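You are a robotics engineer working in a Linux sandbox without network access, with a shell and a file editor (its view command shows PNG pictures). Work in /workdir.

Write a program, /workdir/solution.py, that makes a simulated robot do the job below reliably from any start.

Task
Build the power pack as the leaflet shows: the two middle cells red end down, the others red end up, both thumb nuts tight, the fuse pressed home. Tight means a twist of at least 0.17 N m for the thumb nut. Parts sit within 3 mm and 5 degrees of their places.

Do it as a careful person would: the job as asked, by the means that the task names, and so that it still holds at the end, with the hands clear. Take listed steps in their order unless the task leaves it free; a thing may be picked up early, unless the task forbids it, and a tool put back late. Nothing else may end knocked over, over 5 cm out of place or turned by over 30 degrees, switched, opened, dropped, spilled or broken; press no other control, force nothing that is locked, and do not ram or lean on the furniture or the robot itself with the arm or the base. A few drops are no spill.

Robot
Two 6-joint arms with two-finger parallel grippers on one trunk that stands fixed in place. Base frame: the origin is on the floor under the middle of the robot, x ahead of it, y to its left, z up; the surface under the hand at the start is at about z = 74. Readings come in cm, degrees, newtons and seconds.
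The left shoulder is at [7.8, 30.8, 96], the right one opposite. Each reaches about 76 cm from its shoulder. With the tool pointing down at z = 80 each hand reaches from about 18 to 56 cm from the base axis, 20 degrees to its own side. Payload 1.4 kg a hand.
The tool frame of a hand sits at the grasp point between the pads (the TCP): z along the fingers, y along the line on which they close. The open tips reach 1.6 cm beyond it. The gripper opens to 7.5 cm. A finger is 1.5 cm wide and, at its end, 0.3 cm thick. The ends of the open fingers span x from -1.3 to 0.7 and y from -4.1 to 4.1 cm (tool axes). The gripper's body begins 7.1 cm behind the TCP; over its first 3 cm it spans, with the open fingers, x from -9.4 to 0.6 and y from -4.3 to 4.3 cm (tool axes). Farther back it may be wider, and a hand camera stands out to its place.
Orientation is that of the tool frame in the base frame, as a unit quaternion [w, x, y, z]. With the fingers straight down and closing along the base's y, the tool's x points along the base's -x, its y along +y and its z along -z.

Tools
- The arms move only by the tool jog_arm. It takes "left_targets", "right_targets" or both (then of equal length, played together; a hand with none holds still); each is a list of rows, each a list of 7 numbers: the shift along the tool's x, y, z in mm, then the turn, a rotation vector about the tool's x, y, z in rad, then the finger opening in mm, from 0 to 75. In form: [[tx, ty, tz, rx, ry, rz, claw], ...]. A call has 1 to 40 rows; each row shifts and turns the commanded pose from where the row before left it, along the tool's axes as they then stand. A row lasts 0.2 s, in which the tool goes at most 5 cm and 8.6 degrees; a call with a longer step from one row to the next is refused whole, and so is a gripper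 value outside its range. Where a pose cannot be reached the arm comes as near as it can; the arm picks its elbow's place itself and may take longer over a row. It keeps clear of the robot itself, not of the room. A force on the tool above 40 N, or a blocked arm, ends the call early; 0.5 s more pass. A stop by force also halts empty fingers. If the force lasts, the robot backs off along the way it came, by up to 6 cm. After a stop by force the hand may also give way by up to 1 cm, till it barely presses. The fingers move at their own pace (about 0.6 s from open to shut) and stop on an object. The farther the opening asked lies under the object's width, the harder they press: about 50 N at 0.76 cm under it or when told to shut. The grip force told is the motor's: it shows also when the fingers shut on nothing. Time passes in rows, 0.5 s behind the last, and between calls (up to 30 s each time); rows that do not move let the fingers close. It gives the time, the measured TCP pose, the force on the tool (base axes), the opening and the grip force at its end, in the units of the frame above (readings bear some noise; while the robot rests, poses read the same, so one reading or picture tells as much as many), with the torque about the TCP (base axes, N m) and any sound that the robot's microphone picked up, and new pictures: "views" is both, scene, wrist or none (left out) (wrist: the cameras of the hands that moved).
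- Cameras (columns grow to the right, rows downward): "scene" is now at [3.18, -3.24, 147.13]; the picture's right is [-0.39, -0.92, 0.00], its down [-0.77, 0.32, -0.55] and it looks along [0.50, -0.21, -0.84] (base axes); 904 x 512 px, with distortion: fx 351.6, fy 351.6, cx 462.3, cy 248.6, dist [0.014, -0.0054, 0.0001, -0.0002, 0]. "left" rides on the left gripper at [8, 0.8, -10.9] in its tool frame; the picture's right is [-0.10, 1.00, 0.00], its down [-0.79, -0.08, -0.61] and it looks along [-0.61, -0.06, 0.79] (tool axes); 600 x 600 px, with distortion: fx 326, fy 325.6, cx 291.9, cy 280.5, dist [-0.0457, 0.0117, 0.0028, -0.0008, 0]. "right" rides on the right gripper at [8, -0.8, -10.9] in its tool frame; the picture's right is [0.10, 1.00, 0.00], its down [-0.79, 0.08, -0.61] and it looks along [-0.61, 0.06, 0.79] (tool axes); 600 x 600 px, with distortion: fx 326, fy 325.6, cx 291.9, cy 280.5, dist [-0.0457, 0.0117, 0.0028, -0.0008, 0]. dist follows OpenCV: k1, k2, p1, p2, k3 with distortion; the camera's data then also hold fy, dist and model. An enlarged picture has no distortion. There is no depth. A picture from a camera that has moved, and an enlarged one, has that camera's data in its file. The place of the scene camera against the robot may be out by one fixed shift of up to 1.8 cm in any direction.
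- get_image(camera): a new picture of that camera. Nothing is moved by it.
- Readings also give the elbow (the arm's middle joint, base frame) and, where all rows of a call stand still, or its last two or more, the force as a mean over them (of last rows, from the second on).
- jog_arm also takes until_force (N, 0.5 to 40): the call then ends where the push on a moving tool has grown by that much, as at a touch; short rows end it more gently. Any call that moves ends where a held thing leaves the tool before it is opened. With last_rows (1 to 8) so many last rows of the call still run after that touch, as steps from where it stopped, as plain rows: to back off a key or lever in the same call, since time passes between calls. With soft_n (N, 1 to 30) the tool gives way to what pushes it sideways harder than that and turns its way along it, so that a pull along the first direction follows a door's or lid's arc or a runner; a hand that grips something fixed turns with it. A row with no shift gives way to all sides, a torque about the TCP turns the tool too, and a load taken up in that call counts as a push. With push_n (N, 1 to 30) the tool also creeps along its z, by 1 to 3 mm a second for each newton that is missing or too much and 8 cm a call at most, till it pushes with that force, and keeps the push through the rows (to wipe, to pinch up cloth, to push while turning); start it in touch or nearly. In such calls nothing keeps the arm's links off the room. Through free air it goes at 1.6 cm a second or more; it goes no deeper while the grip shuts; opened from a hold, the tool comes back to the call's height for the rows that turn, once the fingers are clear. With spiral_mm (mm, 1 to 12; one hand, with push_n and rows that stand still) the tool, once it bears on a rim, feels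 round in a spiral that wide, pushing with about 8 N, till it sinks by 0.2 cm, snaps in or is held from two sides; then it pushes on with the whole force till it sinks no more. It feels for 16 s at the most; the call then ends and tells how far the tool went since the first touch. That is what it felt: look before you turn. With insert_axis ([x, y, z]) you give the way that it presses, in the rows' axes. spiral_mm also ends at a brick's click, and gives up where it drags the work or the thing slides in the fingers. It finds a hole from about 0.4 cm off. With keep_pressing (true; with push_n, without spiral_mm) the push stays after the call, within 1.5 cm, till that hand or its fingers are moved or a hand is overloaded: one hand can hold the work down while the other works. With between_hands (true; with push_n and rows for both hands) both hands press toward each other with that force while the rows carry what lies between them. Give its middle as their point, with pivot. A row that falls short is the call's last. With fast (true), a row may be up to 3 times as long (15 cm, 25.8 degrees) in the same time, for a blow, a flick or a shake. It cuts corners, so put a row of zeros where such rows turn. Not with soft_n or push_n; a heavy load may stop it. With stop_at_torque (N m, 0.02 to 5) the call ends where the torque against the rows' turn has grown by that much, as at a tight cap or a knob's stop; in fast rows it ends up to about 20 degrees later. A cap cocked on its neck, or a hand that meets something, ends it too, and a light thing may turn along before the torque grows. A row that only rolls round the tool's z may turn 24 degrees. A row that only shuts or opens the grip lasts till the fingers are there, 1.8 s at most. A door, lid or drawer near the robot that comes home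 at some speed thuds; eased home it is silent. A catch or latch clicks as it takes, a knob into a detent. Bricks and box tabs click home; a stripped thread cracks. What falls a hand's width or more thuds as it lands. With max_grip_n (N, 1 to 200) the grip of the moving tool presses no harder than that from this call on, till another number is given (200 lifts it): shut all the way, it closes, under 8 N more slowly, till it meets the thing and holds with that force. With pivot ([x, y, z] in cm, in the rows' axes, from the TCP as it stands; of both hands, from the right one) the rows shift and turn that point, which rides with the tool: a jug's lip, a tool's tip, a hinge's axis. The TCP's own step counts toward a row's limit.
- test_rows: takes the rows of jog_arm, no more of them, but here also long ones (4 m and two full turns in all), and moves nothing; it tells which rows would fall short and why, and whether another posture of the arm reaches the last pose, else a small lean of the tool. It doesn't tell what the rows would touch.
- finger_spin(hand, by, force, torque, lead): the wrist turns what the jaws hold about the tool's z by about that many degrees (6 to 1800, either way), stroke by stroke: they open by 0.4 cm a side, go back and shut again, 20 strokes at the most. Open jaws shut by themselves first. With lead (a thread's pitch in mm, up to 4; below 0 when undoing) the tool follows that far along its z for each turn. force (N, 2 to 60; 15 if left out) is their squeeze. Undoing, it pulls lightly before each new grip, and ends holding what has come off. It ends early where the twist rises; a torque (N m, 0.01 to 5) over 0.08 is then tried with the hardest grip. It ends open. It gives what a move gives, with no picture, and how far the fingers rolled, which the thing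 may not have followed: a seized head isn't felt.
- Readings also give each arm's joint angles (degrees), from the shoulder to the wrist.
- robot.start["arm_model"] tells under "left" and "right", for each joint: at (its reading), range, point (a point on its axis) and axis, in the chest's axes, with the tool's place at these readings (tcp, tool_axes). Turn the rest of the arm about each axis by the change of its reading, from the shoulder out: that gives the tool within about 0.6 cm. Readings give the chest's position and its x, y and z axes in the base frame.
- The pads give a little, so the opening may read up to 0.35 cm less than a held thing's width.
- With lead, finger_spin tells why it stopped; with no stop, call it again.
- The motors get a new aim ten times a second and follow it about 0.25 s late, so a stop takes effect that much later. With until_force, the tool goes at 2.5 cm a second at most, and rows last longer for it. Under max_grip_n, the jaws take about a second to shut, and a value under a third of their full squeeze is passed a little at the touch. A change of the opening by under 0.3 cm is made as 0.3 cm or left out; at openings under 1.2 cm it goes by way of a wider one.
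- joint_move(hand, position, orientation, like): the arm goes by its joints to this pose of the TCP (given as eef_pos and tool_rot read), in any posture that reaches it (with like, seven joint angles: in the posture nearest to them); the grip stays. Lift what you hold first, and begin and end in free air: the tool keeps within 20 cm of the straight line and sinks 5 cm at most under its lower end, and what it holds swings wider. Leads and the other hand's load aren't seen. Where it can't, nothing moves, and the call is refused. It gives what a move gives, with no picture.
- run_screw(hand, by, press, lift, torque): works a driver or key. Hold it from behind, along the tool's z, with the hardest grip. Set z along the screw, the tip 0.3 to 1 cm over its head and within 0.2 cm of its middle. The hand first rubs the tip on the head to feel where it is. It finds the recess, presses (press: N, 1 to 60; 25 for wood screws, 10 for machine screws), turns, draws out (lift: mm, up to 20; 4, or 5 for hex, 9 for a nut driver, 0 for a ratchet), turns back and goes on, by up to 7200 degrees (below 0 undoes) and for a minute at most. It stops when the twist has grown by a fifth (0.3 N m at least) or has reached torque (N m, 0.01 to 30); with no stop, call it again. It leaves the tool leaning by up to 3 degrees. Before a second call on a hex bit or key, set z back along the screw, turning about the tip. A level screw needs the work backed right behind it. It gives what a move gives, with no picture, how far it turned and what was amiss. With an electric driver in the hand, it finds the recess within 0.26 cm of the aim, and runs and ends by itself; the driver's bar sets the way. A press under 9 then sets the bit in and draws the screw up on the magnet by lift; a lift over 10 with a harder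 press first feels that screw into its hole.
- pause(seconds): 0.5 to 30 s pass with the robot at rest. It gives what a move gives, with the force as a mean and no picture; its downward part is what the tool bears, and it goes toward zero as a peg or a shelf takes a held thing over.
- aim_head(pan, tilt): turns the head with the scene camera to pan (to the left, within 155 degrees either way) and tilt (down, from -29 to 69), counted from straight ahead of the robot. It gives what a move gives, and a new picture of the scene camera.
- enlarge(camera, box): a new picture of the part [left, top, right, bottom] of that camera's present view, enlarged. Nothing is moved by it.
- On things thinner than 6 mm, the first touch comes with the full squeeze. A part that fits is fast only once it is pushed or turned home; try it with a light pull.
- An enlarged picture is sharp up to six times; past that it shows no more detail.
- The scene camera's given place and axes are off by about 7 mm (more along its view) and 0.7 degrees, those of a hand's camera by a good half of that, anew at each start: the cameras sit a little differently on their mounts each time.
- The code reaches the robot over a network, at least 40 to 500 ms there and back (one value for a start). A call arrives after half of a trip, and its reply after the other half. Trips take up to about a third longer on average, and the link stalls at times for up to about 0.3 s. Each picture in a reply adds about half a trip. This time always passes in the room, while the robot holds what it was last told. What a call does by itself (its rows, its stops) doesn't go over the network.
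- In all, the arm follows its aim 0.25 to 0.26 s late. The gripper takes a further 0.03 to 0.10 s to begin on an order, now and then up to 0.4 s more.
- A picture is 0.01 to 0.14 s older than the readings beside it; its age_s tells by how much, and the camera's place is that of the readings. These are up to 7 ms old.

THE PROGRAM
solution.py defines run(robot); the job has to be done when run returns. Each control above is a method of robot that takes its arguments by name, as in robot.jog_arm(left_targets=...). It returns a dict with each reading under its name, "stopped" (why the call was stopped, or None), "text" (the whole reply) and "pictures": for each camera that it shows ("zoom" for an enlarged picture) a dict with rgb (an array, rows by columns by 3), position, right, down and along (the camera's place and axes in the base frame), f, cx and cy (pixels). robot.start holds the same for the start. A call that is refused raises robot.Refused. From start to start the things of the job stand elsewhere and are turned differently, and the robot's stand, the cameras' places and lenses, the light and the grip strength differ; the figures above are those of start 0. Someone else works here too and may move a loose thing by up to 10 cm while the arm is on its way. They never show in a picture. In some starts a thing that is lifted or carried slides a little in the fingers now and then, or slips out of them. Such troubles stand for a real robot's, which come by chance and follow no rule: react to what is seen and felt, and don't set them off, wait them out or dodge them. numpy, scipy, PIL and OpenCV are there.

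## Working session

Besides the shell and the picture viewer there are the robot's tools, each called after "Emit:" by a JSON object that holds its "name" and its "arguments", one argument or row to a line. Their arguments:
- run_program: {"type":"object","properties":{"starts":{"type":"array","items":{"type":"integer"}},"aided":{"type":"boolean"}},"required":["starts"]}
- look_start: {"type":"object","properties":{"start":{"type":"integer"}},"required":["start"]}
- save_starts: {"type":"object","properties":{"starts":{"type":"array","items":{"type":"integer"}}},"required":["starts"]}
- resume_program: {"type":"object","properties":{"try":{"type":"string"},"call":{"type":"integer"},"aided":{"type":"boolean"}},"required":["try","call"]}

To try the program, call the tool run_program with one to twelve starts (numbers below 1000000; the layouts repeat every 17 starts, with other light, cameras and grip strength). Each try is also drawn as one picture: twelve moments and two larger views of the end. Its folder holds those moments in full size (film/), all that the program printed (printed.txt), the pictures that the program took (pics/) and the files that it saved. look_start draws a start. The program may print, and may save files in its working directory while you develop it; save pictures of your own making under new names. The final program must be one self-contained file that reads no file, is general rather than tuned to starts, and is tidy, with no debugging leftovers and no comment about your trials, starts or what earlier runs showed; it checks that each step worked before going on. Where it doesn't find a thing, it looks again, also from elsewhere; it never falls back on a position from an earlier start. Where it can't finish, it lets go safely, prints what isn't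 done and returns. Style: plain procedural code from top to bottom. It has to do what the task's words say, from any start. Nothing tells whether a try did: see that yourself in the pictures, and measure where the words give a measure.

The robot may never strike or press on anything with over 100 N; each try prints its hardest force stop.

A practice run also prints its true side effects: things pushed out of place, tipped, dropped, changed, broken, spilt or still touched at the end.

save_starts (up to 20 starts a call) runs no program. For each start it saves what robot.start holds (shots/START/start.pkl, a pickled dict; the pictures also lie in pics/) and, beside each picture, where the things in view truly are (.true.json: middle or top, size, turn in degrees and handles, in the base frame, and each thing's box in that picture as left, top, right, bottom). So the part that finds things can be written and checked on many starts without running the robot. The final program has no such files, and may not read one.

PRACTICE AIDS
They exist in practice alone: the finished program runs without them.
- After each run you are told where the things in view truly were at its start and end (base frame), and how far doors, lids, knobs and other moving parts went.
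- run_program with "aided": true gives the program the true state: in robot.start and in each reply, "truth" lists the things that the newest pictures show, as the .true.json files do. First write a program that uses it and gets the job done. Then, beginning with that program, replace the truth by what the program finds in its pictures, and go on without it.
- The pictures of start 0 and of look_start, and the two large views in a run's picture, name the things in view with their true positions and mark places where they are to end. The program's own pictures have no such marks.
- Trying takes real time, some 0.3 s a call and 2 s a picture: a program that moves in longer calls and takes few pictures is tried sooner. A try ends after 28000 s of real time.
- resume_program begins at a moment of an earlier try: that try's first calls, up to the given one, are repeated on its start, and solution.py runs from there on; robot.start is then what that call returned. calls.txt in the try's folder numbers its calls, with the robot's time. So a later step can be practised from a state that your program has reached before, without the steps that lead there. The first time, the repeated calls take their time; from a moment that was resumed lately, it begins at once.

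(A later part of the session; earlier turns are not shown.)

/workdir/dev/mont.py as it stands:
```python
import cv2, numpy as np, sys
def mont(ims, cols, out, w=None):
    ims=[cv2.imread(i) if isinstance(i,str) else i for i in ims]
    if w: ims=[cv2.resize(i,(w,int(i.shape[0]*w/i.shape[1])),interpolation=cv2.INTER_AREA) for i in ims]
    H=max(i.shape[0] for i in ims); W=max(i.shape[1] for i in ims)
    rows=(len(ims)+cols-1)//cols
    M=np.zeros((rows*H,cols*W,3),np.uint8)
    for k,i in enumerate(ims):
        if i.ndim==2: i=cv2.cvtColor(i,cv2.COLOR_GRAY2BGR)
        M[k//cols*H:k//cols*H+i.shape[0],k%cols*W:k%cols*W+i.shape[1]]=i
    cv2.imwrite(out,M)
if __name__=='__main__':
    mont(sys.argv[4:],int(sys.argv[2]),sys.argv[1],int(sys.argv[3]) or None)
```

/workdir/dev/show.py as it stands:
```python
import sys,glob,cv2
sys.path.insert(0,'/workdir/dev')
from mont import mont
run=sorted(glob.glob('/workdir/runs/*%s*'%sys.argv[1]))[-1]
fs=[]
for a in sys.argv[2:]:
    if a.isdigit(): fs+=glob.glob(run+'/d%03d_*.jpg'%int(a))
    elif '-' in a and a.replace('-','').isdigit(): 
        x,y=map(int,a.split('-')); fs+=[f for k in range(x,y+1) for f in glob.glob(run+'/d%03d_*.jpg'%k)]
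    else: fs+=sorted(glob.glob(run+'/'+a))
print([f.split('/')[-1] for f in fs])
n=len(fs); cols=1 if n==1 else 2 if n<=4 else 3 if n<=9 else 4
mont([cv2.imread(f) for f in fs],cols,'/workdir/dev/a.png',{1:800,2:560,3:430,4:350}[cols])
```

```bash
cd /workdir/dev; cat src/g_scene.py; cat exp/common.py | head -150
```

```text
# ----------------------------------------------------------------------------- the view from the head

BENCH = np.array([(x, y, TABLE) for x in (16, 45, 74) for y in (-58, 36)] + [(72, 0, TABLE + 30)])


def overview(robot):
    """One sharp picture of the bench, pieced together from enlargements of the head's view."""
    wide = robot.aim_head(pan=-8, tilt=52)["pictures"]["scene"]
    height, width = wide["rgb"].shape[:2]
    uv = project(wide, move_points(inv(camera_frame(wide)), BENCH))
    low, high = np.maximum(uv.min(0), 0), np.minimum(uv.max(0), (width, height))
    zoom, tile = 3, (high - low) / 2
    f, centre = zoom * wide["f"], zoom * (np.array([wide["cx"], wide["cy"]]) - low)
    size = tuple((zoom * (high - low)).astype(int).tolist())
    total, weight = np.zeros(size[::-1] + (3,), np.float32), np.full(size[::-1] + (1,), 1e-6, np.float32)
    for corner in itertools.product((0, 1), repeat=2):
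        box = np.r_[low + tile * corner - 6, low + tile * corner + tile + 6].clip(0, (width, height) * 2)
        piece = robot.enlarge(camera="scene", box=box.astype(int).tolist())["pictures"]["zoom"]
        k = f / piece["f"]
        M = np.array([(k, 0, centre[0] - k * piece["cx"]), (0, k, centre[1] - k * piece["cy"])])
        layers = cv2.warpAffine(np.dstack([piece["rgb"], np.ones(piece["rgb"].shape[:2])]).astype(np.float32), M, size)
        total, weight = total + layers[..., :3], weight + layers[..., 3:]
    return dict(wide, rgb=total / weight, f=f, cx=centre[0], cy=centre[1])


# ----------------------------------------------------------------------------- finding things
# A thing is a dict with its kind and its pose. For each kind: its shape, the turn about z after which it is the
# same again, and the ways it may lie on the table, each with the solid whose colour gives it away.

def lying(solid, R=None, height=0.0):
    return dict(solid=solid, pose=pose(R, (0, 0, height)))


KINDS = {
    "base": dict(shape=BASE, period=360, ways=[lying(BASE[2])]),
    "leaflet": dict(shape=LEAFLET, period=360, ways=[]),
    "rest": dict(shape=REST, period=360, ways=[lying(REST[0])]),
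    "holder": dict(shape=HOLDER, period=180, ways=[lying(HOLDER[1])]),
    "frame": dict(shape=FRAME, period=180, ways=[lying(FRAME[1])]),
    "board": dict(shape=BOARD, period=360, ways=[lying(BOARD[0], rx(roll), 0.5) for roll in (0, -30, 30)]),
    "wide cap": dict(shape=WIDE, period=180, ways=[lying(WIDE[0])]),
    "narrow cap": dict(shape=NARROW, period=180, ways=[lying(NARROW[0])]),
    "fuse": dict(shape=FUSE, period=180, ways=[lying(FUSE[0], rx(90), 0.45)]),
    "cell": dict(shape=CELL, period=0, ways=[lying(CELL[1], height=0.2), lying(CELL[0], ry(90), 0.92)]),
    "nut": dict(shape=NUT, period=0, ways=[lying(NUT[0]), lying(NUT[0], rx(35), 0.35), lying(NUT[0], rz(45) @ rx(35), 0.35)]),
}
COUNTS = {"board": 1, "rest": 1, "wide cap": 1, "narrow cap": 1, "cell": 6, "holder": 1, "frame": 1, "fuse": 1, "nut": 2}
SUPPORT = {"cell": "holder", "holder": "cell", "board": "rest", "rest": "board"}
MAP_CORNER, MAP_SIZE, MAP_SCALE = np.array([14.0, -64.0]), (272, 432), 4


def shape_of(thing):
    return KINDS[thing["kind"]]["shape"]


def middle_of(thing):
    corners = corners_of(shape_of(thing), thing["pose"])
    return (corners.min(0) + corners.max(0)) / 2


def plan_view(picture, height):
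    """The picture as a map of the level plane at this height over the table."""
    x, y = np.meshgrid(*(np.arange(n) / MAP_SCALE + c for n, c in zip(MAP_SIZE, MAP_CORNER)))
    uv = project(picture, move_points(inv(picture["frame"]), np.dstack([x, y, np.full(x.shape, TABLE + height)])))
    return sample(picture["image"], uv) * in_picture(picture, uv)[..., None]


def footprint(corners, mask=None):
    """Marks on a map the ground below these corners."""
    mask = np.zeros(MAP_SIZE[::-1], np.uint8) if mask is None else mask
    outline = cv2.convexHull(((corners[:, :2] - MAP_CORNER) * MAP_SCALE).round().astype(np.int32))
    return cv2.fillConvexPoly(mask, outline, 1)


def lightness(view):
    light = view.mean(2)
    return light / (np.median(light[light > 0]) if light.any() else 1.0)


def bare_ground(picture):
    """A map of where the picture shows an even grey, as of the bare table."""
    view = plan_view(picture, 0)
    light = cv2.GaussianBlur(lightness(view), (0, 0), 0.8)
    slope = np.hypot(*np.gradient(np.log(light + 0.1)))
    return ((likeness(view)[..., COLOURS.index("grey")] > 0.9) & (light > 0.6) & (slope < 0.035)).astype(np.uint8)


def largest_patch(mask):
    _, labels, stats, _ = cv2.connectedComponentsWithStats(cv2.morphologyEx(mask, cv2.MORPH_OPEN, np.ones((7, 7))))
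    return (labels == 1 + stats[1:, cv2.CC_STAT_AREA].argmax()).astype(np.uint8)


def table_top(picture):
    """A map of the ground behind the table's front edge."""
    patch = largest_patch(bare_ground(picture))
    return np.maximum.accumulate(np.broadcast_to(patch.max(0), patch.shape), axis=1)


def image_on_table(picture, thing):
    """The places on the table that lie behind a thing's corners, as the camera sees them."""
    eye = picture["frame"][:3, 3]
    rays = corners_of([s for s in shape_of(thing) if s["colour"] != "none"], thing["pose"]) - eye
    return eye + rays * (TABLE - eye[2]) / rays[:, 2:]


def colour_peaks(picture, way, ground, count):
    """The poses on this ground at which a patch of colour best fills the outline of a way's solid."""
    solid = way["solid"]
    corners, colour = move_points(way["pose"], solid["corners"]), solid["colour"]
    centre = corners.mean(0)
    view = plan_view(picture, (centre[2] + corners[:, 2].max()) / 2)
    amount, light = likeness(view)[..., COLOURS.index(colour)] * ground, lightness(view)
    known = np.ones_like(light)
    if colour == "black":
        amount *= np.clip((0.6 - light) / 0.1, 0, 1) * (light > 0)
    if colour == "white":
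        known = (amount * (light > 0.45)).astype(np.float32)
        amount = np.log(light + 0.01) / 0.3

    def mean_under(kernel):
        share = cv2.filter2D(known, -1, kernel / kernel.sum())
        return cv2.filter2D((amount * known).astype(np.float32), -1, kernel / kernel.sum()) / np.maximum(share, 0.01), share

    half, yaws, answers = int((solid["radius"] + 1.2) * MAP_SCALE), range(0, 180, 10), []
    for yaw in yaws:
        outline = (((corners - centre) @ rz(yaw).T)[:, :2] * MAP_SCALE + half).round().astype(np.int32)
        inside = cv2.fillConvexPoly(np.zeros((2 * half + 1,) * 2, np.float32), cv2.convexHull(outline), 1)
        around = cv2.dilate(inside, np.ones((9, 9)))
        for x, y, r in solid["holes"] if colour == "white" else ():
            cv2.circle(inside, (rz(yaw)[:2, :2] @ (x, y) * MAP_SCALE + half).round().astype(int).tolist(), int(r * MAP_SCALE), 0, -1)
        (within, seen), (beyond, seen_around) = mean_under(inside), mean_under(around - inside)
        answers.append((within - beyond) * seen * seen_around)
    best, turn = np.max(answers, 0), np.argmax(answers, 0)
    rows, columns = np.nonzero((best == cv2.dilate(best, np.ones((7, 7)))) & (best > 0.12) & (ground > 0))
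    return [(np.r_[MAP_CORNER + np.array([columns[k], rows[k]]) / MAP_SCALE, TABLE], yaws[turn[rows[k], columns[k]]],
             pose(p=-centre * (1, 1, 0)) @ way["pose"]) for k in np.argsort(-best[rows, columns])[:count]]


def in_sight(picture, T, radius, things):
    """The solids, in the camera's frame, that are seen in about the same direction as a ball at T."""
    view = inv(picture["frame"])
    centre = (view @ T)[:3, 3]
    solids = []
    for s in [s for thing in things for s in placed(shape_of(thing), view @ thing["pose"])]:
        middle = move_points(s["frame"], s["middle"])
        apart = np.linalg.norm(unit(middle) - unit(centre))
        if apart < s["radius"] / np.linalg.norm(middle) + radius / np.linalg.norm(centre):
            solids.append(s)
    return solids + placed(ROBOT_PLATE, view) + picture.get("own", [])


def fit(picture, shape, T, about, spread, others, reaches=(0.6, 0.25)):
    """Refines a pose in the robot's frame, which may be off by spread along and about the axes of the frame about."""
    local, expected = inv(about) @ T, inv(picture["frame"]) @ about
    A = expected
    for reach in reaches:
        A, score, count = refine(picture, placed(shape, local), A, expected, spread, others, reach)
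    return rigid(picture["frame"] @ A @ local), score * min(1.0, count / 25)


def track(picture, shape, T, turns, reach, things, spread, axes=np.eye(3), slack=0.25):
    """Finds a shape near pose T, shifted within the xy plane of the axes and turned about their z.

    Gives its pose and its score."""
    view, corners = inv(picture["frame"]), corners_of(shape, np.eye(4))
    middle = (corners.min(0) + corners.max(0)) / 2
    about = pose(axes, move_points(T, middle))
    others = in_sight(picture, about, np.linalg.norm(corners - middle, axis=1).max() + reach, things)
    starts = [view @ about @ pose(rz(turn)) @ inv(about) @ T for turn in turns]
    best = (T, 0.0)
    for _, A in search(picture, shape, starts, grid(reach, slack) @ (view[:3, :3] @ axes).T, others, slack, 4):
        A = picture["frame"] @ A
        found = fit(picture, shape, A, pose(axes, move_points(A, middle)), spread, others, (2.5 * slack, 0.25))
        best = max(best, found, key=lambda f: f[1])
        if best[1] > 0.85:
            break
    return best


def leeway(kind):
    """How far the height and tilt of a part on the table may differ from what is expected."""
    return {"board": (1, 1, 0.6, 8, 8, 8), "cell": (1, 1, 0.2, 0.7, 0.7, 8)}.get(kind, (1, 1, 0.1, 0.7, 0.7, 8))


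def spot(picture, kind, things, table, count=1, spread=None, least=0.58):
    """Looks on the table for up to count more things of a kind, apart from those known. Gives their poses."""
    taken = np.zeros(MAP_SIZE[::-1], np.uint8)
    for thing in things:
        if thing["kind"] != SUPPORT.get(kind) and thing["pose"][2, 3] < TABLE + 4:
            footprint(corners_of(shape_of(thing), thing["pose"]), taken)
    found = []
    for way in KINDS[kind]["ways"]:
        if sum(score > 0.8 for _, score in found) >= count:
            break
        turns = [turn + more for turn in (0, 90, 180, 270) for more in (-14, -7, 0, 7, 14)]
        if way["pose"][2, 2] ** 2 > 0.99:
            turns = [turn for turn in turns if turn < KINDS[kind]["period"] - 20] or [0]
        for place, yaw, T in colour_peaks(picture, way, table * (1 - taken), count + 5):
            if sum(score > 0.8 for _, score in found) >= count:
                break
            reach, slack = (4.5, 0.4) if way["solid"]["radius"] > 5 else (1.2, 0.25)
            found.append(track(picture, KINDS[kind]["shape"], pose(rz(yaw), place) @ T, turns, reach, things,
                               spread or leeway(kind), slack=slack))
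            found.sort(key=lambda f: -f[1])
            places = [middle_of(dict(kind=kind, pose=T)) for T, _ in found]
            found = [f for k, f in enumerate(found) if all(np.linalg.norm(places[k] - p) > 1.6 for p in places[:k])]
    return [T for T, score in found[:count] if score > least]


def level(T):
    """A pose that stands flat on the table below T."""
    return pose(rz(np.degrees(np.arctan2(T[1, 0], T[0, 0]))), (T[0, 3], T[1, 3], TABLE))


def chart_bench(bench, picture):
    """Finds the leaflet, the table top and all things on it, and notes where the table is bare."""
    things, table = bench["things"], table_top(picture)
    T, score = track(picture, LEAFLET, pose(p=things[0]["pose"][:3, 3] + (12, 0, 0)), range(-12, 13, 4), 22, things,
                     (2, 2, 0.1, 0.5, 0.5, 4), slack=0.7)
    if score > 0.5:
        things.append(dict(kind="leaflet", pose=T))
        table *= 1 - cv2.dilate(footprint(image_on_table(picture, things[-1])), np.ones((3, 3)))
    bench["table"] = table
    find_missing(bench, picture, COUNTS)
    bare = bare_ground(picture)
    for thing in things:
        shade = np.r_[image_on_table(picture, thing), corners_of(shape_of(thing), thing["pose"])]
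        bare |= cv2.dilate(footprint(shade), np.ones((17, 17))) * (thing["kind"] != "leaflet")
    bench["bare"] = largest_patch(cv2.medianBlur(bare, 7) * table)


def find_missing(bench, picture, kinds):
    """Looks in a picture for the things of these kinds that are not known yet."""
    for kind in kinds:
        missing = COUNTS[kind] - sum(thing["kind"] == kind for thing in bench["things"])
        if missing:
            found = spot(picture, kind, bench["things"], bench["table"], missing)
            bench["things"] += [dict(kind=kind, pose=T) for T in found]

import pickle,time,os,sys,base64,zlib
np.set_printoptions(precision=2,suppress=True,linewidth=200)
NAME={'base':'pack base','cell':'cell','frame':'spacer frame','wide cap':'wide contact cap','narrow cap':'narrow contact cap','board':'protection board','nut':'thumb nut','fuse':'fuse'}
DBG=dict(t=0,n=0,calls=0,truth=None,pics=[],shots=True,keep=False)
LOG=open('log.txt','w')
def log(*a): print('[%d|%.0f]'%(DBG['calls'],DBG['t']),*a,file=LOG,flush=True)
def say(*a): log(*a); print('[%.0f]'%DBG['t'],*a)
class Spy:
    def __init__(s,r): s.r=r; s.start=r.start; s.Refused=r.Refused
    def __getattr__(s,k):
        f=getattr(s.r,k)
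        def g(**kw):
            out=f(**kw); DBG['calls']+=1; DBG['t']=out.get('time_s',DBG['t']); DBG['last']=out
            if out.get('truth'): DBG['truth']=out['truth']
            if out.get('stopped'): log('STOP',k,out['stopped'])
            extra=[l for l in out.get('text','').split('\n') if not l.startswith(('time_s','left_','right_','chest','head','right joints','left joints','stopped','picture','zoom')) and l.strip()]
            if k=='jog_arm' and extra: log('TEXT',' | '.join(extra)[:300])
            for key in out:
                if 'sound' in key or 'heard' in key: log('SOUND',out[key])
            return out
        return g
def truth(name,t=None,all=False):
    t=t or DBG['truth'] or []; t=t['things'] if isinstance(t,dict) else t
    return [x for x in t if all or x['name']==name]
def tpose(t): return pose(rz(t['yaw']),(*t['centre'][:2],t['foot_top_z'][0]))
def dd(A,B):
    d=difference(A,B); return np.r_[d[:3],np.degrees(d[3:])].round(2)
def shot(pic,items,label):
    if not DBG['shots']: return
    im=(255*(np.clip(pic['image'],0,255)/255)**.8).astype(np.uint8)[...,::-1].copy(); view=inv(pic['frame'])
    for k,(shape,T,others) in enumerate(items):
        p,o,c,b=contour(shape,view@T,others)
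        for u in project(pic,move_points(view@T,p)):
            if abs(u).max()<5000: cv2.circle(im,(int(u[0]*16),int(u[1]*16)),14,[(255,0,255),(0,255,255),(255,255,0)][k%3],-1,cv2.LINE_AA,4)
    cv2.putText(im,'%d %s'%(DBG['calls'],label),(5,22),0,.7,(0,255,255),2)
    DBG['n']+=1
    if DBG.get('keep'): pickle.dump((dict(pic,image=pic['image'].round().clip(0,255).astype(np.uint8),items=None),items,label,DBG.get('seats')),open('p%03d.pkl'%DBG['n'],'wb'))
    cv2.imwrite('d%03d_%d.jpg'%(DBG['n'],DBG['calls']),im,[1,85])
_fit=fit; _track=track
def fit(picture,shape,T,about,spread,others,reaches=(.6,.25)):
    out=_fit(picture,shape,T,about,spread,others,reaches); DBG['fits']=DBG.get('fits',[])[-20:]+[(out[1],out[0],shape,others)]; return out
def track(picture,shape,T,turns,reach,things,spread,axes=np.eye(3),slack=0.25):
    out=_track(picture,shape,T,turns,reach,things,spread,axes,slack)
    if 'own' in picture: DBG['tracks']=DBG.get('tracks',[])[-1:]+[(picture,shape,T,turns,reach,[dict(t) for t in things],spread,axes,slack)]
    return out
def dump(bench):
    save(bench,'end%d'%DBG['calls']); pickle.dump(DBG.get('tracks'),open('tracks%d.pkl'%DBG['calls'],'wb'))
def traced(name):
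    f=globals()[name]
    def g(*a,**k):
        log('>',name,*[x.get('hand') or x.get('name') or x.get('kind') for x in a if isinstance(x,dict) and 'things' not in x and 'image' not in x])
        return f(*a,**k)
    globals()[name]=g
for _n in ('pick_up','put_down','hand_over','slide_base','hunt','survey','clear_hands','tighten','tamp','drag','renew_aim'): traced(_n)
def best_fit(T):
    c=[f for f in DBG['fits'] if np.allclose(f[1],T,atol=2e-3)]
    return c[-1] if c else max(DBG['fits'],key=lambda f:f[0])
_see_hold=see_hold
def see_hold(bench,arm,picture,margin=.05):
    DBG['fits']=[]; h=arm['hold']
    try: return _see_hold(bench,arm,picture,margin)
    finally:
        s,T,shape,others=best_fit(tool(arm)@arm['hold'])
        log('  hold',arm['held']['kind'],'score',[round(f[0],2) for f in DBG['fits']],'change',dd(np.eye(4),arm['hold']@inv(h)),'vs grip',dd(np.eye(4),arm['hold']@arm['grip']['tool']),'w',arm['width'])
        picture['items']=[(shape,T,others)]
        if picture['f']>650 or s<.6: shot(picture,picture['items'],'hold %.2f'%s)
_see_pack=see_pack
def see_pack(bench,picture,reach=0.0):
    DBG['fits']=[]; B=bench['base']['pose']; DBG['seats']=[(t['kind'],t['seat']) for t in mounted(bench)]
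    try: _see_pack(bench,picture,reach)
    finally:
        s,T,shape,others=best_fit(bench['base']['pose'])
        log('  pack score',[round(f[0],2) for f in DBG['fits']],'change',dd(B@pose(p=5*UP),bench['base']['pose']@pose(p=5*UP)))
        shot(picture,picture.get('items',[])+[(shape,T,others)],'pack %.2f'%s)
_locate=locate
def locate(bench,picture,thing,reach):
    DBG['fits']=[]; A=thing['pose']; ok=_locate(bench,picture,thing,reach)
    if DBG['fits']:
        s,T,shape,others=best_fit(thing['pose'])
        log('  locate',thing['kind'],ok,[round(f[0],2) for f in DBG['fits']],'moved',thing['pose'][:3,3]-A[:3,3],'turn',dd(A,thing['pose'])[3:],'at',thing['pose'][:3,3])
        if reach>1.5: shot(picture,[(shape,T,others)],'locate %.2f'%s)
    return ok
_grasp=grasp
def grasp(arm,part,grip,T,up,rise):
    try: _grasp(arm,part,grip,T,up,rise)
    finally: log('  grasp',arm['hand'],part['kind'],'lean',grip['lean'],'miss',dd(tool(arm),T),'w',arm['width'],'q',arm['q'].round())
def save(bench,name):
    b=dict(bench,robot=None,arms=[dict(a,robot=None,reply=None,lens=dict(a['lens'],rgb=np.zeros(a['lens']['rgb'].shape[:2]+(0,)))) for a in bench['arms']])
    pickle.dump((b,DBG['calls']),open('%s.pkl'%name,'wb')); log('SAVED',name,'call',DBG['calls'])
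def load(robot,path):
    b,DBG['calls']=pickle.loads(zlib.decompress(base64.b64decode(STATE))) if path is None else pickle.load(open(path,'rb'))
    b['robot']=robot
    for t in b['things']:
        t['pose']=rigid(t['pose'])
        if 'seat' in t: t['seat']=rigid(t['seat']); t.setdefault('step',min(STEPS,key=lambda s:np.linalg.norm((s['seat']-t['seat'])[:3,3])+99*(s['kind']!=t['kind']))['name'])
    for a in b['arms']:
        a.setdefault('sag',np.zeros(6)); a.setdefault('claw_told',a['claw']); a['robot']=robot; OFFSET[a['hand']]=a['offset']
        if a['held']: a['grip']=GRIPS[a['held']['kind']][a['grip']['name']]
    return b
_overview=overview
def overview(robot):
    p=_overview(robot); pickle.dump(dict(pic=dict(p,rgb=p['rgb'].round().astype(np.uint8)),truth=truth(None,all=True)),open('ov%d.pkl'%DBG['calls'],'wb')); return p
def seat_miss(bench,arm,seat):
    P=inv(bench['base']['pose'])@tool(arm)@arm['hold']
    return np.r_[P[:3,3]-seat[:3,3],np.degrees(rotvec(P[:3,:3]@seat[:3,:3].T))].round(2)
_enter=enter
def enter(bench,arm,step,seat,shift):
    ok=_enter(bench,arm,step,seat,shift); log(' ENTER',step['name'],np.round(shift,2),ok,seat_miss(bench,arm,seat),arm['reply'][arm['hand']+'_force']); return ok
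_sink=sink
def sink(bench,arm,seat):
    ok=_sink(bench,arm,seat); log(' SINK',ok,seat_miss(bench,arm,seat),arm['reply'][arm['hand']+'_force']); return ok
_print=print
def print(*a,**k):
    if 'file' not in k and a and a[0]=='Trouble:':
        log('TROUBLE',*a[1:]); import traceback; log('   at',' < '.join('%s'%f.name for f in traceback.extract_tb(sys.exc_info()[2])[::-1] if f.name not in('g','need')))
        if DBG.get('bench'): dump(DBG['bench'])
        return _print('[%.0f] T:'%DBG['t'],str(a[1])[:70])
    _print(*a,**k)
_trim=trim
def trim(arm,goal,span,within):
    c,s=steering(arm,goal); log('   trim',(c*np.linalg.norm(s-np.outer(s[:,1],s[2]/s[2,1]),axis=0))[[0,3]],c[5].round(2)); return _trim(arm,goal,span,within)
_seat_error=seat_error
def seat_error(bench,arm,part):
    DBG['fits']=[]; r=_seat_error(bench,arm,part); log(' SEAT',part['kind'],r[0],'tilt %.1f'%r[1],[round(f[0],2) for f in DBG['fits']]); return r
_swing=swing
def swing(arm,nut,turns,heights=(0,),press=0.0):
    _swing(arm,nut,turns,heights,press); r=arm['reply']; h=arm['hand']
    at=turn_of(arm,nut,np.array(turns,float))
    log('   swing',np.round(turns),'P',press,'at %.1f'%at,'w',arm['width'],'off',dd(on_nut(nut,at),tool(arm))[:3],r[h+'_force'],'T',r[h+'_ft_torque'][2])
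_see_nut=see_nut
def see_nut(bench,arm,nut,swung=0):
    _see_nut(bench,arm,nut,swung); B=bench['base']['pose']; log('  nut left %.3f'%(nut['seat'][2,3]-NUT_HOME),B[:2,3],np.degrees(np.arctan2(B[1,0],B[0,0])).round(1),nut.get('twists'))
_plan_slide=plan_slide
def plan_slide(bench):
    t=time.time(); path,parts=_plan_slide(bench); f=lambda B:(B[:2,3].round(1),np.degrees(np.arctan2(B[1,0],B[0,0])).round(),round(awkwardness(B),1))
    log('PLAN',f(bench['base']['pose']),path and f(path[-1]),[(p['kind'],p['pose'][:2,3].round()) for p in parts],'%.1fs'%(time.time()-t)); return path,parts
```

```bash
cd /workdir/dev; python3 show.py 044_start57 128-146; ls ../runs/044_start57 | head -30; ls ../runs/044_start57/*.pkl
```

```text
['d128_524.jpg', 'd129_527.jpg', 'd130_530.jpg', 'd131_530.jpg', 'd132_540.jpg']
calls.txt
d001_29.jpg
d002_31.jpg
d003_35.jpg
d004_37.jpg
d005_42.jpg
d006_47.jpg
d007_50.jpg
d008_56.jpg
d009_60.jpg
d010_63.jpg
d011_69.jpg
d012_77.jpg
d013_80.jpg
d014_85.jpg
d015_89.jpg
d016_99.jpg
d017_102.jpg
d018_107.jpg
d019_111.jpg
d020_117.jpg
d021_119.jpg
d022_129.jpg
d023_144.jpg
d024_147.jpg
d025_152.jpg
d026_155.jpg
d027_166.jpg
d028_169.jpg
d029_173.jpg
../runs/044_start57/ov144.pkl
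../runs/044_start57/ov234.pkl
../runs/044_start57/ov316.pkl
../runs/044_start57/ov399.pkl
../runs/044_start57/ov422.pkl
../runs/044_start57/ov512.pkl
../runs/044_start57/ov7.pkl
../runs/044_start57/s0.pkl
../runs/044_start57/s1.pkl
../runs/044_start57/s2.pkl
../runs/044_start57/t132.pkl
../runs/044_start57/t223.pkl
../runs/044_start57/t305.pkl
../runs/044_start57/t388.pkl
../runs/044_start57/t410.pkl
../runs/044_start57/t501.pkl
../runs/044_start57/t532.pkl
../runs/044_start57/tracks132.pkl
../runs/044_start57/tracks223.pkl
../runs/044_start57/tracks305.pkl
../runs/044_start57/tracks388.pkl
../runs/044_start57/tracks410.pkl
../runs/044_start57/tracks501.pkl
../runs/044_start57/tracks532.pkl
```

```bash
cd /workdir/dev; python3 show.py 044_start57 21-28; cat lib.py; cat src/b_vision.py
```

```text
['d021_119.jpg', 'd022_129.jpg', 'd023_144.jpg', 'd024_147.jpg', 'd025_152.jpg', 'd026_155.jpg', 'd027_166.jpg', 'd028_169.jpg']
import glob,pickle,sys,time,os,json
for _f in sorted(glob.glob('/workdir/dev/src/*.py')): exec(compile(open(_f).read(),_f,'exec'))
np.set_printoptions(precision=2,suppress=True,linewidth=200)
sys.path.insert(0,'/workdir/dev')
from mont import mont
def overlay(pic,items,others=(),crop=True,scale=1,gamma=0.8):
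    im=(255*(np.clip(pic['image'],0,255)/255)**gamma).astype(np.uint8)[...,::-1].copy()
    if scale!=1: im=cv2.resize(im,None,fx=scale,fy=scale,interpolation=cv2.INTER_CUBIC)
    U=[]
    for k,(shape,T) in enumerate(items):
        p,o,c,b=contour(shape,T,others); uv=(project(pic,move_points(T,p))+.5)*scale-.5; U.append(uv)
        for u in uv:
            if abs(u).max()<5000: cv2.circle(im,(int(u[0]*16),int(u[1]*16)),12,[(255,0,255),(0,255,255),(255,255,0)][k%3],-1,cv2.LINE_AA,4)
    if crop and sum(len(u) for u in U):
        U=np.concatenate(U); a=np.maximum(U.min(0)-25,0).astype(int); b=(U.max(0)+25).astype(int)
        if (b-a).min()>10 and a[0]<im.shape[1]-10 and a[1]<im.shape[0]-10: im=im[a[1]:b[1],a[0]:b[0]]
    return im
def undist(p,zoom=1.5,box=None):
    h,w=p['rgb'].shape[:2]; K=np.array([[p['f'],0,p['cx']],[0,p['fy'],p['cy']],[0,0,1]]); K2=K.copy(); K2[1,1]=p['f']; K2[:2]*=zoom
    m=cv2.initUndistortRectifyMap(K,np.array(p['dist']),None,K2,(int(w*zoom),int(h*zoom)),cv2.CV_32FC1)
    return dict(p,rgb=cv2.remap(p['rgb'],*m,cv2.INTER_CUBIC),f=K2[0,0],cx=K2[0,2],cy=K2[1,2])
def loadb(run,name):
    b,_=pickle.load(open(sorted(glob.glob('/workdir/runs/%s*/%s.pkl'%(run,name)))[-1],'rb'))
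    for a in b['arms']:
        OFFSET[a['hand']]=a['offset']
        if a['held']: a['grip']=GRIPS[a['held']['kind']][a['grip']['name']]
    return b
def readpic(f):
    j=json.load(open(f[:-4]+'.json')); j=j.get('camera_data',j)
    return dict(j,rgb=cv2.imread(f)[...,::-1].copy(),f=j.get('f',j.get('fx')))
class Replay:
    def __init__(s,run,k=0):
        fs=sorted(glob.glob(sorted(glob.glob('/workdir/runs/%s*'%run))[-1]+'/pics/*.png')); i=[n for n,f in enumerate(fs) if 'scene' in f and '/000' not in f][k]; s.fs=fs[i:]
    def aim_head(s,**k): return dict(pictures=dict(scene=readpic(s.fs.pop(0))))
    def enlarge(s,**k): return dict(pictures=dict(zoom=readpic(s.fs.pop(0))))
def loadd(name):
    b,_=pickle.load(open('/tmp/dry/%s.pkl'%name,'rb'))
    for a in b['arms']:
        OFFSET[a['hand']]=a['offset']
        if a['held']: a['grip']=GRIPS[a['held']['kind']][a['grip']['name']]
    return b
def drawb(b,extra=()):
    im=np.dstack([b['bare']*90+40,b['bare']*90+40+b['reserved']*60,b['bare']*90+40]).astype(np.uint8)
    for t in sorted(b['things'],key=lambda t:t['kind'] in GRIPS):
        m=footprint(corners_of(shape_of(t),t['pose'])); im[m>0]={'base':(0,0,255),'rest':(60,120,160),'holder':(200,200,200),'leaflet':(90,90,90),'cell':(0,200,0),'fuse':(0,140,255),'nut':(0,255,255)}.get(t['kind'],(255,200,100))
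    for c in extra: im[footprint(c)>0]=(255,0,255)
    return np.ascontiguousarray(im.transpose(1,0,2)[::-1,::-1])


# ----------------------------------------------------------------------------- shapes

def outline_box(hx, hy, r=0.0, at=(0, 0)):
    """Corners of a rectangle with rounded corners, counter-clockwise."""
    points = []
    for k, (sx, sy) in enumerate(((1, 1), (-1, 1), (-1, -1), (1, -1))):
        for a in np.linspace(0, np.pi / 2, 5 if r else 1) + k * np.pi / 2:
            points.append((at[0] + sx * (hx - r) + r * np.cos(a), at[1] + sy * (hy - r) + r * np.sin(a)))
    return np.array(points)


def outline_disc(r, at=(0, 0), n=28, phase=0.0):
    a = phase + np.arange(n) * 2 * np.pi / n
    return np.c_[np.cos(a), np.sin(a)] * r * (1.004 if n > 12 else 1) + at


def prism(outline, z0, z1, colour, holes=(), bevel=0.0, step=0.2):
    """An upright convex solid with round through holes: its planes and sample points on its edges."""
    side = np.roll(outline, -1, 0) - outline
    length = np.linalg.norm(side, axis=1)
    along = np.c_[side / length[:, None], np.zeros(len(side))]
    normal = np.c_[along[:, 1], -along[:, 0], along[:, 2]]
    planes = np.r_[np.c_[normal, (normal[:, :2] * outline).sum(1)], [(0, 0, 1, z1), (0, 0, -1, -z0)]]
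    edges = []
    for k in range(len(outline)):
        n = max(1, round(length[k] / step))
        for t in (np.arange(n) + 0.5) / n:
            for z, cap in ((z0, -UP), (z1, UP)):
                point = np.r_[outline[k] + t * side[k], z] - bevel * (normal[k] + cap)
                edges.append(np.r_[point, along[k], normal[k], cap, bevel])
        n = round((z1 - z0) / step)
        for t in (np.arange(n) + 0.5) / max(n, 1):
            edges.append(np.r_[outline[k], z0 + t * (z1 - z0), UP, normal[k], normal[k - 1], 0])
    for x, y, r in holes:
        for a in np.arange(0, 2 * np.pi, 2 * np.pi / max(12, round(2 * np.pi * r / step))):
            out = np.array([np.cos(a), np.sin(a), 0])
            edges.append(np.r_[np.r_[x, y, z1] + r * out, np.cross(UP, out), UP, -UP - 1e-3 * out, 0])
    middle = np.r_[outline.mean(0), (z0 + z1) / 2]
    corners = np.r_[np.c_[outline, np.full(len(outline), z0)], np.c_[outline, np.full(len(outline), z1)]]
    return dict(planes=planes, edges=np.array(edges), colour=colour, holes=holes, z=(z0, z1), frame=np.eye(4),
                corners=corners, middle=middle, radius=np.linalg.norm(corners - middle, axis=1).max())


def hull(corners, colour="none", step=0.6):
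    """A convex solid by its corners. Without a colour it only hides things and takes up room."""
    corners = np.array(corners, float)
    mesh = ConvexHull(corners)
    edges = []
    for face, others in enumerate(mesh.neighbors):
        for k, other in enumerate(others):
            n1, n2 = mesh.equations[[face, other], :3]
            a, b = corners[sorted(np.delete(mesh.simplices[face], k))]
            n = round(np.linalg.norm(b - a) / step) if face < other and n1 @ n2 < 0.9999 else 0
            edges += [np.r_[a + (b - a) * (i + 0.5) / n, unit(b - a), n1, n2, 0] for i in range(n)]
    planes = np.unique(mesh.equations.round(6), axis=0) * (1, 1, 1, -1)
    middle = corners.mean(0)
    return dict(planes=planes, edges=np.reshape(edges, (-1, 13)), colour=colour, holes=(), frame=np.eye(4),
                corners=corners, middle=middle, radius=np.linalg.norm(corners - middle, axis=1).max())


def placed(shape, T):
    return [dict(s, frame=T @ s["frame"]) for s in shape]


def cast(shape, rays):
    """For unit rays from the origin: the distance to the first solid that each meets, and its index."""
    near, which = np.full(len(rays), np.inf), np.full(len(rays), -1)
    for k, s in enumerate(shape):
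        back = inv(s["frame"])
        eye, d = back[:3, 3], rays @ back[:3, :3].T
        to = s["middle"] - eye
        ids = np.flatnonzero(to @ to - (d @ to) ** 2 < s["radius"] ** 2)
        if not len(ids):
            continue
        d = d[ids]
        slope = d @ s["planes"][:, :3].T
        t = (s["planes"][:, 3] - s["planes"][:, :3] @ eye) / np.where(abs(slope) < 1e-9, 1e-9, slope)
        t_in, t_out = np.where(slope < 0, t, -np.inf).max(1), np.where(slope >= 0, t, np.inf).min(1)
        hit = (t_in < t_out) & (t_in > 0)
        for x, y, r in s["holes"]:
            a, b = (eye[:2] + d[:, :2] * u[:, None] - (x, y) for u in (t_in, t_out))
            inside = np.hypot(*a.T) < r
            hit &= ~(inside & (np.hypot(*b.T) < r))
            t_in = np.where(inside, t_out - 1e-3, t_in)
        hit &= t_in < near[ids]
        near[ids[hit]], which[ids[hit]] = t_in[hit], k
    return near, which


def contour(shape, T, others=()):
    """The visible outline of a shape at pose T in the camera's frame, among other solids in that frame.

    Gives points and outward directions in the shape's frame, and the colour on either side."""
    own = placed(shape, T)
    points, outward, owner = [], [], []
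    for k, s in enumerate(own):
        e, R = s["edges"], s["frame"][:3, :3]
        if not len(e) or s["colour"] == "none":
            continue
        p = move_points(s["frame"], e[:, :3])
        n1, n2 = e[:, 6:9] @ R.T, e[:, 9:12] @ R.T
        keep = (n1 * p).sum(1) * (n2 * p).sum(1) < 0
        out = unit(np.cross(e[keep, 3:6] @ R.T, p[keep]))
        out *= np.sign((out * (n1 + n2)[keep]).sum(1))[:, None]
        points.append(p[keep] + out * e[keep, 12:13])
        outward.append(out)
        owner.append(np.full(keep.sum(), k))
    p, out, owner = np.concatenate(points), np.concatenate(outward), np.concatenate(owner)
    scene = own + list(others)
    colours = np.array([COLOURS.index(s["colour"]) for s in scene] + [0])
    depth = np.linalg.norm(p, axis=1)
    _, inner = cast(scene, unit(p - 0.05 * out))
    beyond, outer = cast(scene, unit(p + 0.1 * out))
    keep = (inner == owner) & (beyond > depth - 0.3) & (p[:, 2] > 1)
    rim = outer == owner
    keep &= np.where(rim, colours[owner] != COLOURS.index("black"), colours[outer] != colours[owner])
    return move_points(inv(T), p[keep]), out[keep] @ T[:3, :3], colours[owner][keep], colours[outer][keep]


# ----------------------------------------------------------------------------- pictures

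COLOURS = ["none", "black", "white", "grey", "red", "orange", "brass", "green", "blue", "wood"]
HUES = {"red": (2, 15, 0.26), "orange": (33, 15, 0.2), "brass": (62, 24, 0.12), "green": (148, 35, 0.11),
        "blue": (-122, 35, 0.12), "wood": (46, 22, 0.08)}


def tint(rgb):
    """Red less green and green less blue, whatever the brightness."""
    return -np.diff(rgb, axis=-1) / (rgb.sum(-1, keepdims=True) + 20)


def likeness(rgb):
    """How much each pixel looks like each of COLOURS, from 0 to 1. Greys are told apart by contrast alone."""
    total, (u, v) = rgb.sum(-1) + 20, np.moveaxis(tint(rgb), -1, 0)
    strength, hue = np.hypot(u, v), np.degrees(np.arctan2(v, u))
    plain = np.clip((0.2 - strength) / 0.1, 0, 1)
    maps = [np.ones_like(total), np.clip((330 - total) / 120, 0, 1) * np.maximum(plain, total < 90), plain, plain]
    for name in COLOURS[4:]:
        middle, width, full = HUES[name]
        off = abs((hue - middle + 180) % 360 - 180)
        maps.append(np.clip(2 - off / width * 1.3, 0, 1) * np.clip(1.5 * strength / full - 0.5, 0, 1))
    brass = COLOURS.index("brass")
    maps[brass] = np.maximum(maps[brass], np.clip((rgb[..., :2].min(-1) - 215) / 25, 0, 1))
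    return np.stack(maps, -1).astype(np.float32)


def project(picture, p):
    return p[..., :2] / np.maximum(p[..., 2:], 0.1) * picture["f"] + (picture["cx"], picture["cy"])


def sample(image, uv):
    """Bilinear samples of an image at an array of pixel places of shape (rows, columns, 2)."""
    return cv2.remap(image, uv.astype(np.float32), None, cv2.INTER_LINEAR, borderMode=cv2.BORDER_REPLICATE)


def step_match(inside, outside, colour, behind):
    """How well pairs of colours across an edge agree with the expected ones, from 0 to 1."""
    a, b = likeness(inside), likeness(outside)
    pick = lambda maps, c: np.take_along_axis(maps, np.broadcast_to(c[..., None], maps.shape[:-1] + (1,)), -1)[..., 0]
    brighter = np.log((inside.sum(-1) + 20) / (outside.sum(-1) + 20))
    change = np.linalg.norm(inside - outside, axis=-1) / (inside.sum(-1) + outside.sum(-1) + 40)
    hue_step = np.maximum(1.3 * (1 - pick(b, colour)), np.linalg.norm(tint(inside) - tint(outside), axis=-1) / 0.07 - 0.6)
    contrast = np.select([colour == 1, colour == 2, (colour == 3) | (colour == behind)],
                         [-brighter / 0.45, brighter / 0.18, change / 0.06], hue_step)
    contrast = np.where((colour <= 3) & (behind > 3), np.maximum(contrast, pick(b, behind) - pick(a, behind)), contrast)
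    return pick(a, colour) * np.clip(contrast, 0, 1) * np.where(behind > 3, 0.4 + 0.6 * pick(b, behind), 1)


def edge_candidates(picture, uv, normal, colour, behind, reach):
    """Along each normal: the offsets in pixels of the three steps that fit best, and their merits."""
    gap = picture["gap"]
    s = np.arange(-reach - gap - 1, reach + gap + 2)
    profile = sample(picture["image"], uv[:, None] + s[None, :, None] * normal[:, None])
    slope = np.linalg.norm(profile[:, 2:] - profile[:, :-2], axis=-1)[:, gap - 1:len(s) - gap - 1]
    before, here, after = slope[:, :-2], slope[:, 1:-1], slope[:, 2:]
    inside, outside = profile[:, 1:-2 * gap - 1], profile[:, 2 * gap + 1:-1]
    merit = step_match(inside, outside, colour[:, None], behind[:, None])
    merit *= (here >= before) & (here > after)
    merit *= np.clip(here / (0.25 * np.linalg.norm(inside - outside, axis=-1) + 4), 0, 1) ** 2
    offset = s[gap + 1:-gap - 1] + 0.5 * (after - before) / np.maximum(2 * here - before - after, 1e-3)
    best = np.argsort(-merit, 1)[:, :3]
    return np.take_along_axis(offset, best, 1), np.take_along_axis(merit, best, 1)


def in_picture(picture, uv, margin=3):
    h, w = picture["image"].shape[:2]
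    return (uv[..., 0] > margin) & (uv[..., 1] > margin) & (uv[..., 0] < w - margin) & (uv[..., 1] < h - margin)


def nudge(T, d):
    return T @ pose(rot(d[3:]), d[:3])


def difference(A, B):
    """The nudge that takes A to B."""
    D = inv(A) @ B
    return np.r_[D[:3, 3], rotvec(D[:3, :3])]


def refine(picture, shape, T, prior, spread, others=(), reach=0.5):
    """Fits a shape's pose in the camera's frame to the edges in a picture.

    The pose is expected at prior, give or take spread (cm and degrees, in the shape's own axes).
    Gives the pose, the share of the outline that was found, and the number of outline points."""
    stiffness = np.diag(1 / np.r_[spread[:3], np.radians(spread[3:])] ** 2)
    scale = picture["f"] / np.linalg.norm(T[:3, 3])
    fine = max(0.8, 0.025 * scale)
    for span in (max(reach * scale, 4), max(0.4 * reach * scale, 4), 3 * fine + 1):
        points, out, colour, behind = contour(shape, T, others)
        p = move_points(T, points)
        uv = project(picture, p)
        keep = in_picture(picture, uv)
        if keep.sum() < 12:
            return T, 0.0, int(keep.sum())
        points, uv = points[keep], uv[keep]
        normal = unit(project(picture, p[keep] + 0.01 * out[keep] @ T[:3, :3].T) - uv)
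        offset, merit = edge_candidates(picture, uv, normal, colour[keep], behind[keep], int(np.ceil(span)))
        for sigma in np.geomspace(max(span / 2, fine), max(span / 6, fine), 6):
            p = move_points(T, points)
            miss = offset - ((project(picture, p) - uv) * normal).sum(1)[:, None]
            weight = merit * np.exp(-0.5 * (miss / sigma) ** 2)
            found = weight.max(1)
            weight /= weight.sum(1, keepdims=True) + 0.15
            g = picture["f"] / p[:, 2:] * np.c_[normal, -(normal * p[:, :2]).sum(1) / p[:, 2]] @ T[:3, :3]
            J = np.c_[g, np.cross(points, g)]
            trust = 0.5 / sigma ** 2
            H = trust * J.T @ (J * weight.sum(1)[:, None]) + stiffness
            T = nudge(T, np.linalg.solve(H, trust * J.T @ (weight * miss).sum(1) + stiffness @ difference(T, prior)))
    return T, float(np.minimum(found / 0.5, 1).mean()), len(points)


def search(picture, shape, starts, shifts, others=(), slack=0.2, keep=3):
    """Slides a shape's outline over a picture. starts are poses and shifts are vectors, in the camera's frame.

    Gives the best few poses that differ from each other, each with its score."""
    blur = 0.35 * slack * picture["f"] / np.linalg.norm(starts[0][:3, 3])
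    image = cv2.GaussianBlur(picture["image"], (0, 0), max(blur, 0.5))
    results = []
    for T in starts:
        points, out, colour, behind = contour(shape, T, [s for s in others if s["colour"] != "none"])
        if len(points) < 12:
            continue
        ids = np.linspace(0, len(points) - 1, min(len(points), 110)).astype(int)
        p, out = move_points(T, points[ids]), out[ids] @ T[:3, :3].T
        inner, outer = (project(picture, shifts[:, None] + p + side * slack * out) for side in (-1, 1))
        match = step_match(sample(image, inner), sample(image, outer), colour[ids][None], behind[ids][None])
        seen = in_picture(picture, inner)
        if "covered" in picture:
            seen &= sample(picture["covered"], inner) < 0.5
        score = (match * seen).sum(1) / np.maximum(seen.sum(1), 0.6 * len(ids))
        results += [(float(score[k]), pose(p=shifts[k]) @ T) for k in np.argsort(-score)[:keep * 4]]
    best = []
    for score, T in sorted(results, key=lambda r: -r[0]):
        apart = [difference(T, B) for _, B in best]
        if len(best) < keep and all(np.linalg.norm(d[:3]) > 4 * slack or np.linalg.norm(d[3:]) > 0.3 for d in apart):
            best.append((score, T))
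    return best


def camera_frame(picture):
    return rigid(pose(np.array([picture["right"], picture["down"], picture["along"]]).T, picture["position"]))


def prepare(picture):
    """Readies a picture without distortion for fitting."""
    rgb = picture["rgb"].astype(np.float32)
    small = rgb[::6, ::6].reshape(-1, 3)
    grey = small[(np.ptp(small, axis=1) < 0.25 * small.max(1)) & (small.min(1) > 60) & (small.max(1) < 235)]
    cast_of = np.median(grey / grey.mean(1, keepdims=True), 0) if len(grey) > 200 else np.ones(3)
    return dict(image=cv2.GaussianBlur(rgb / cast_of.astype(np.float32), (0, 0), 0.8), gap=3,
                frame=camera_frame(picture), f=picture["f"], cx=picture["cx"], cy=picture["cy"])
```

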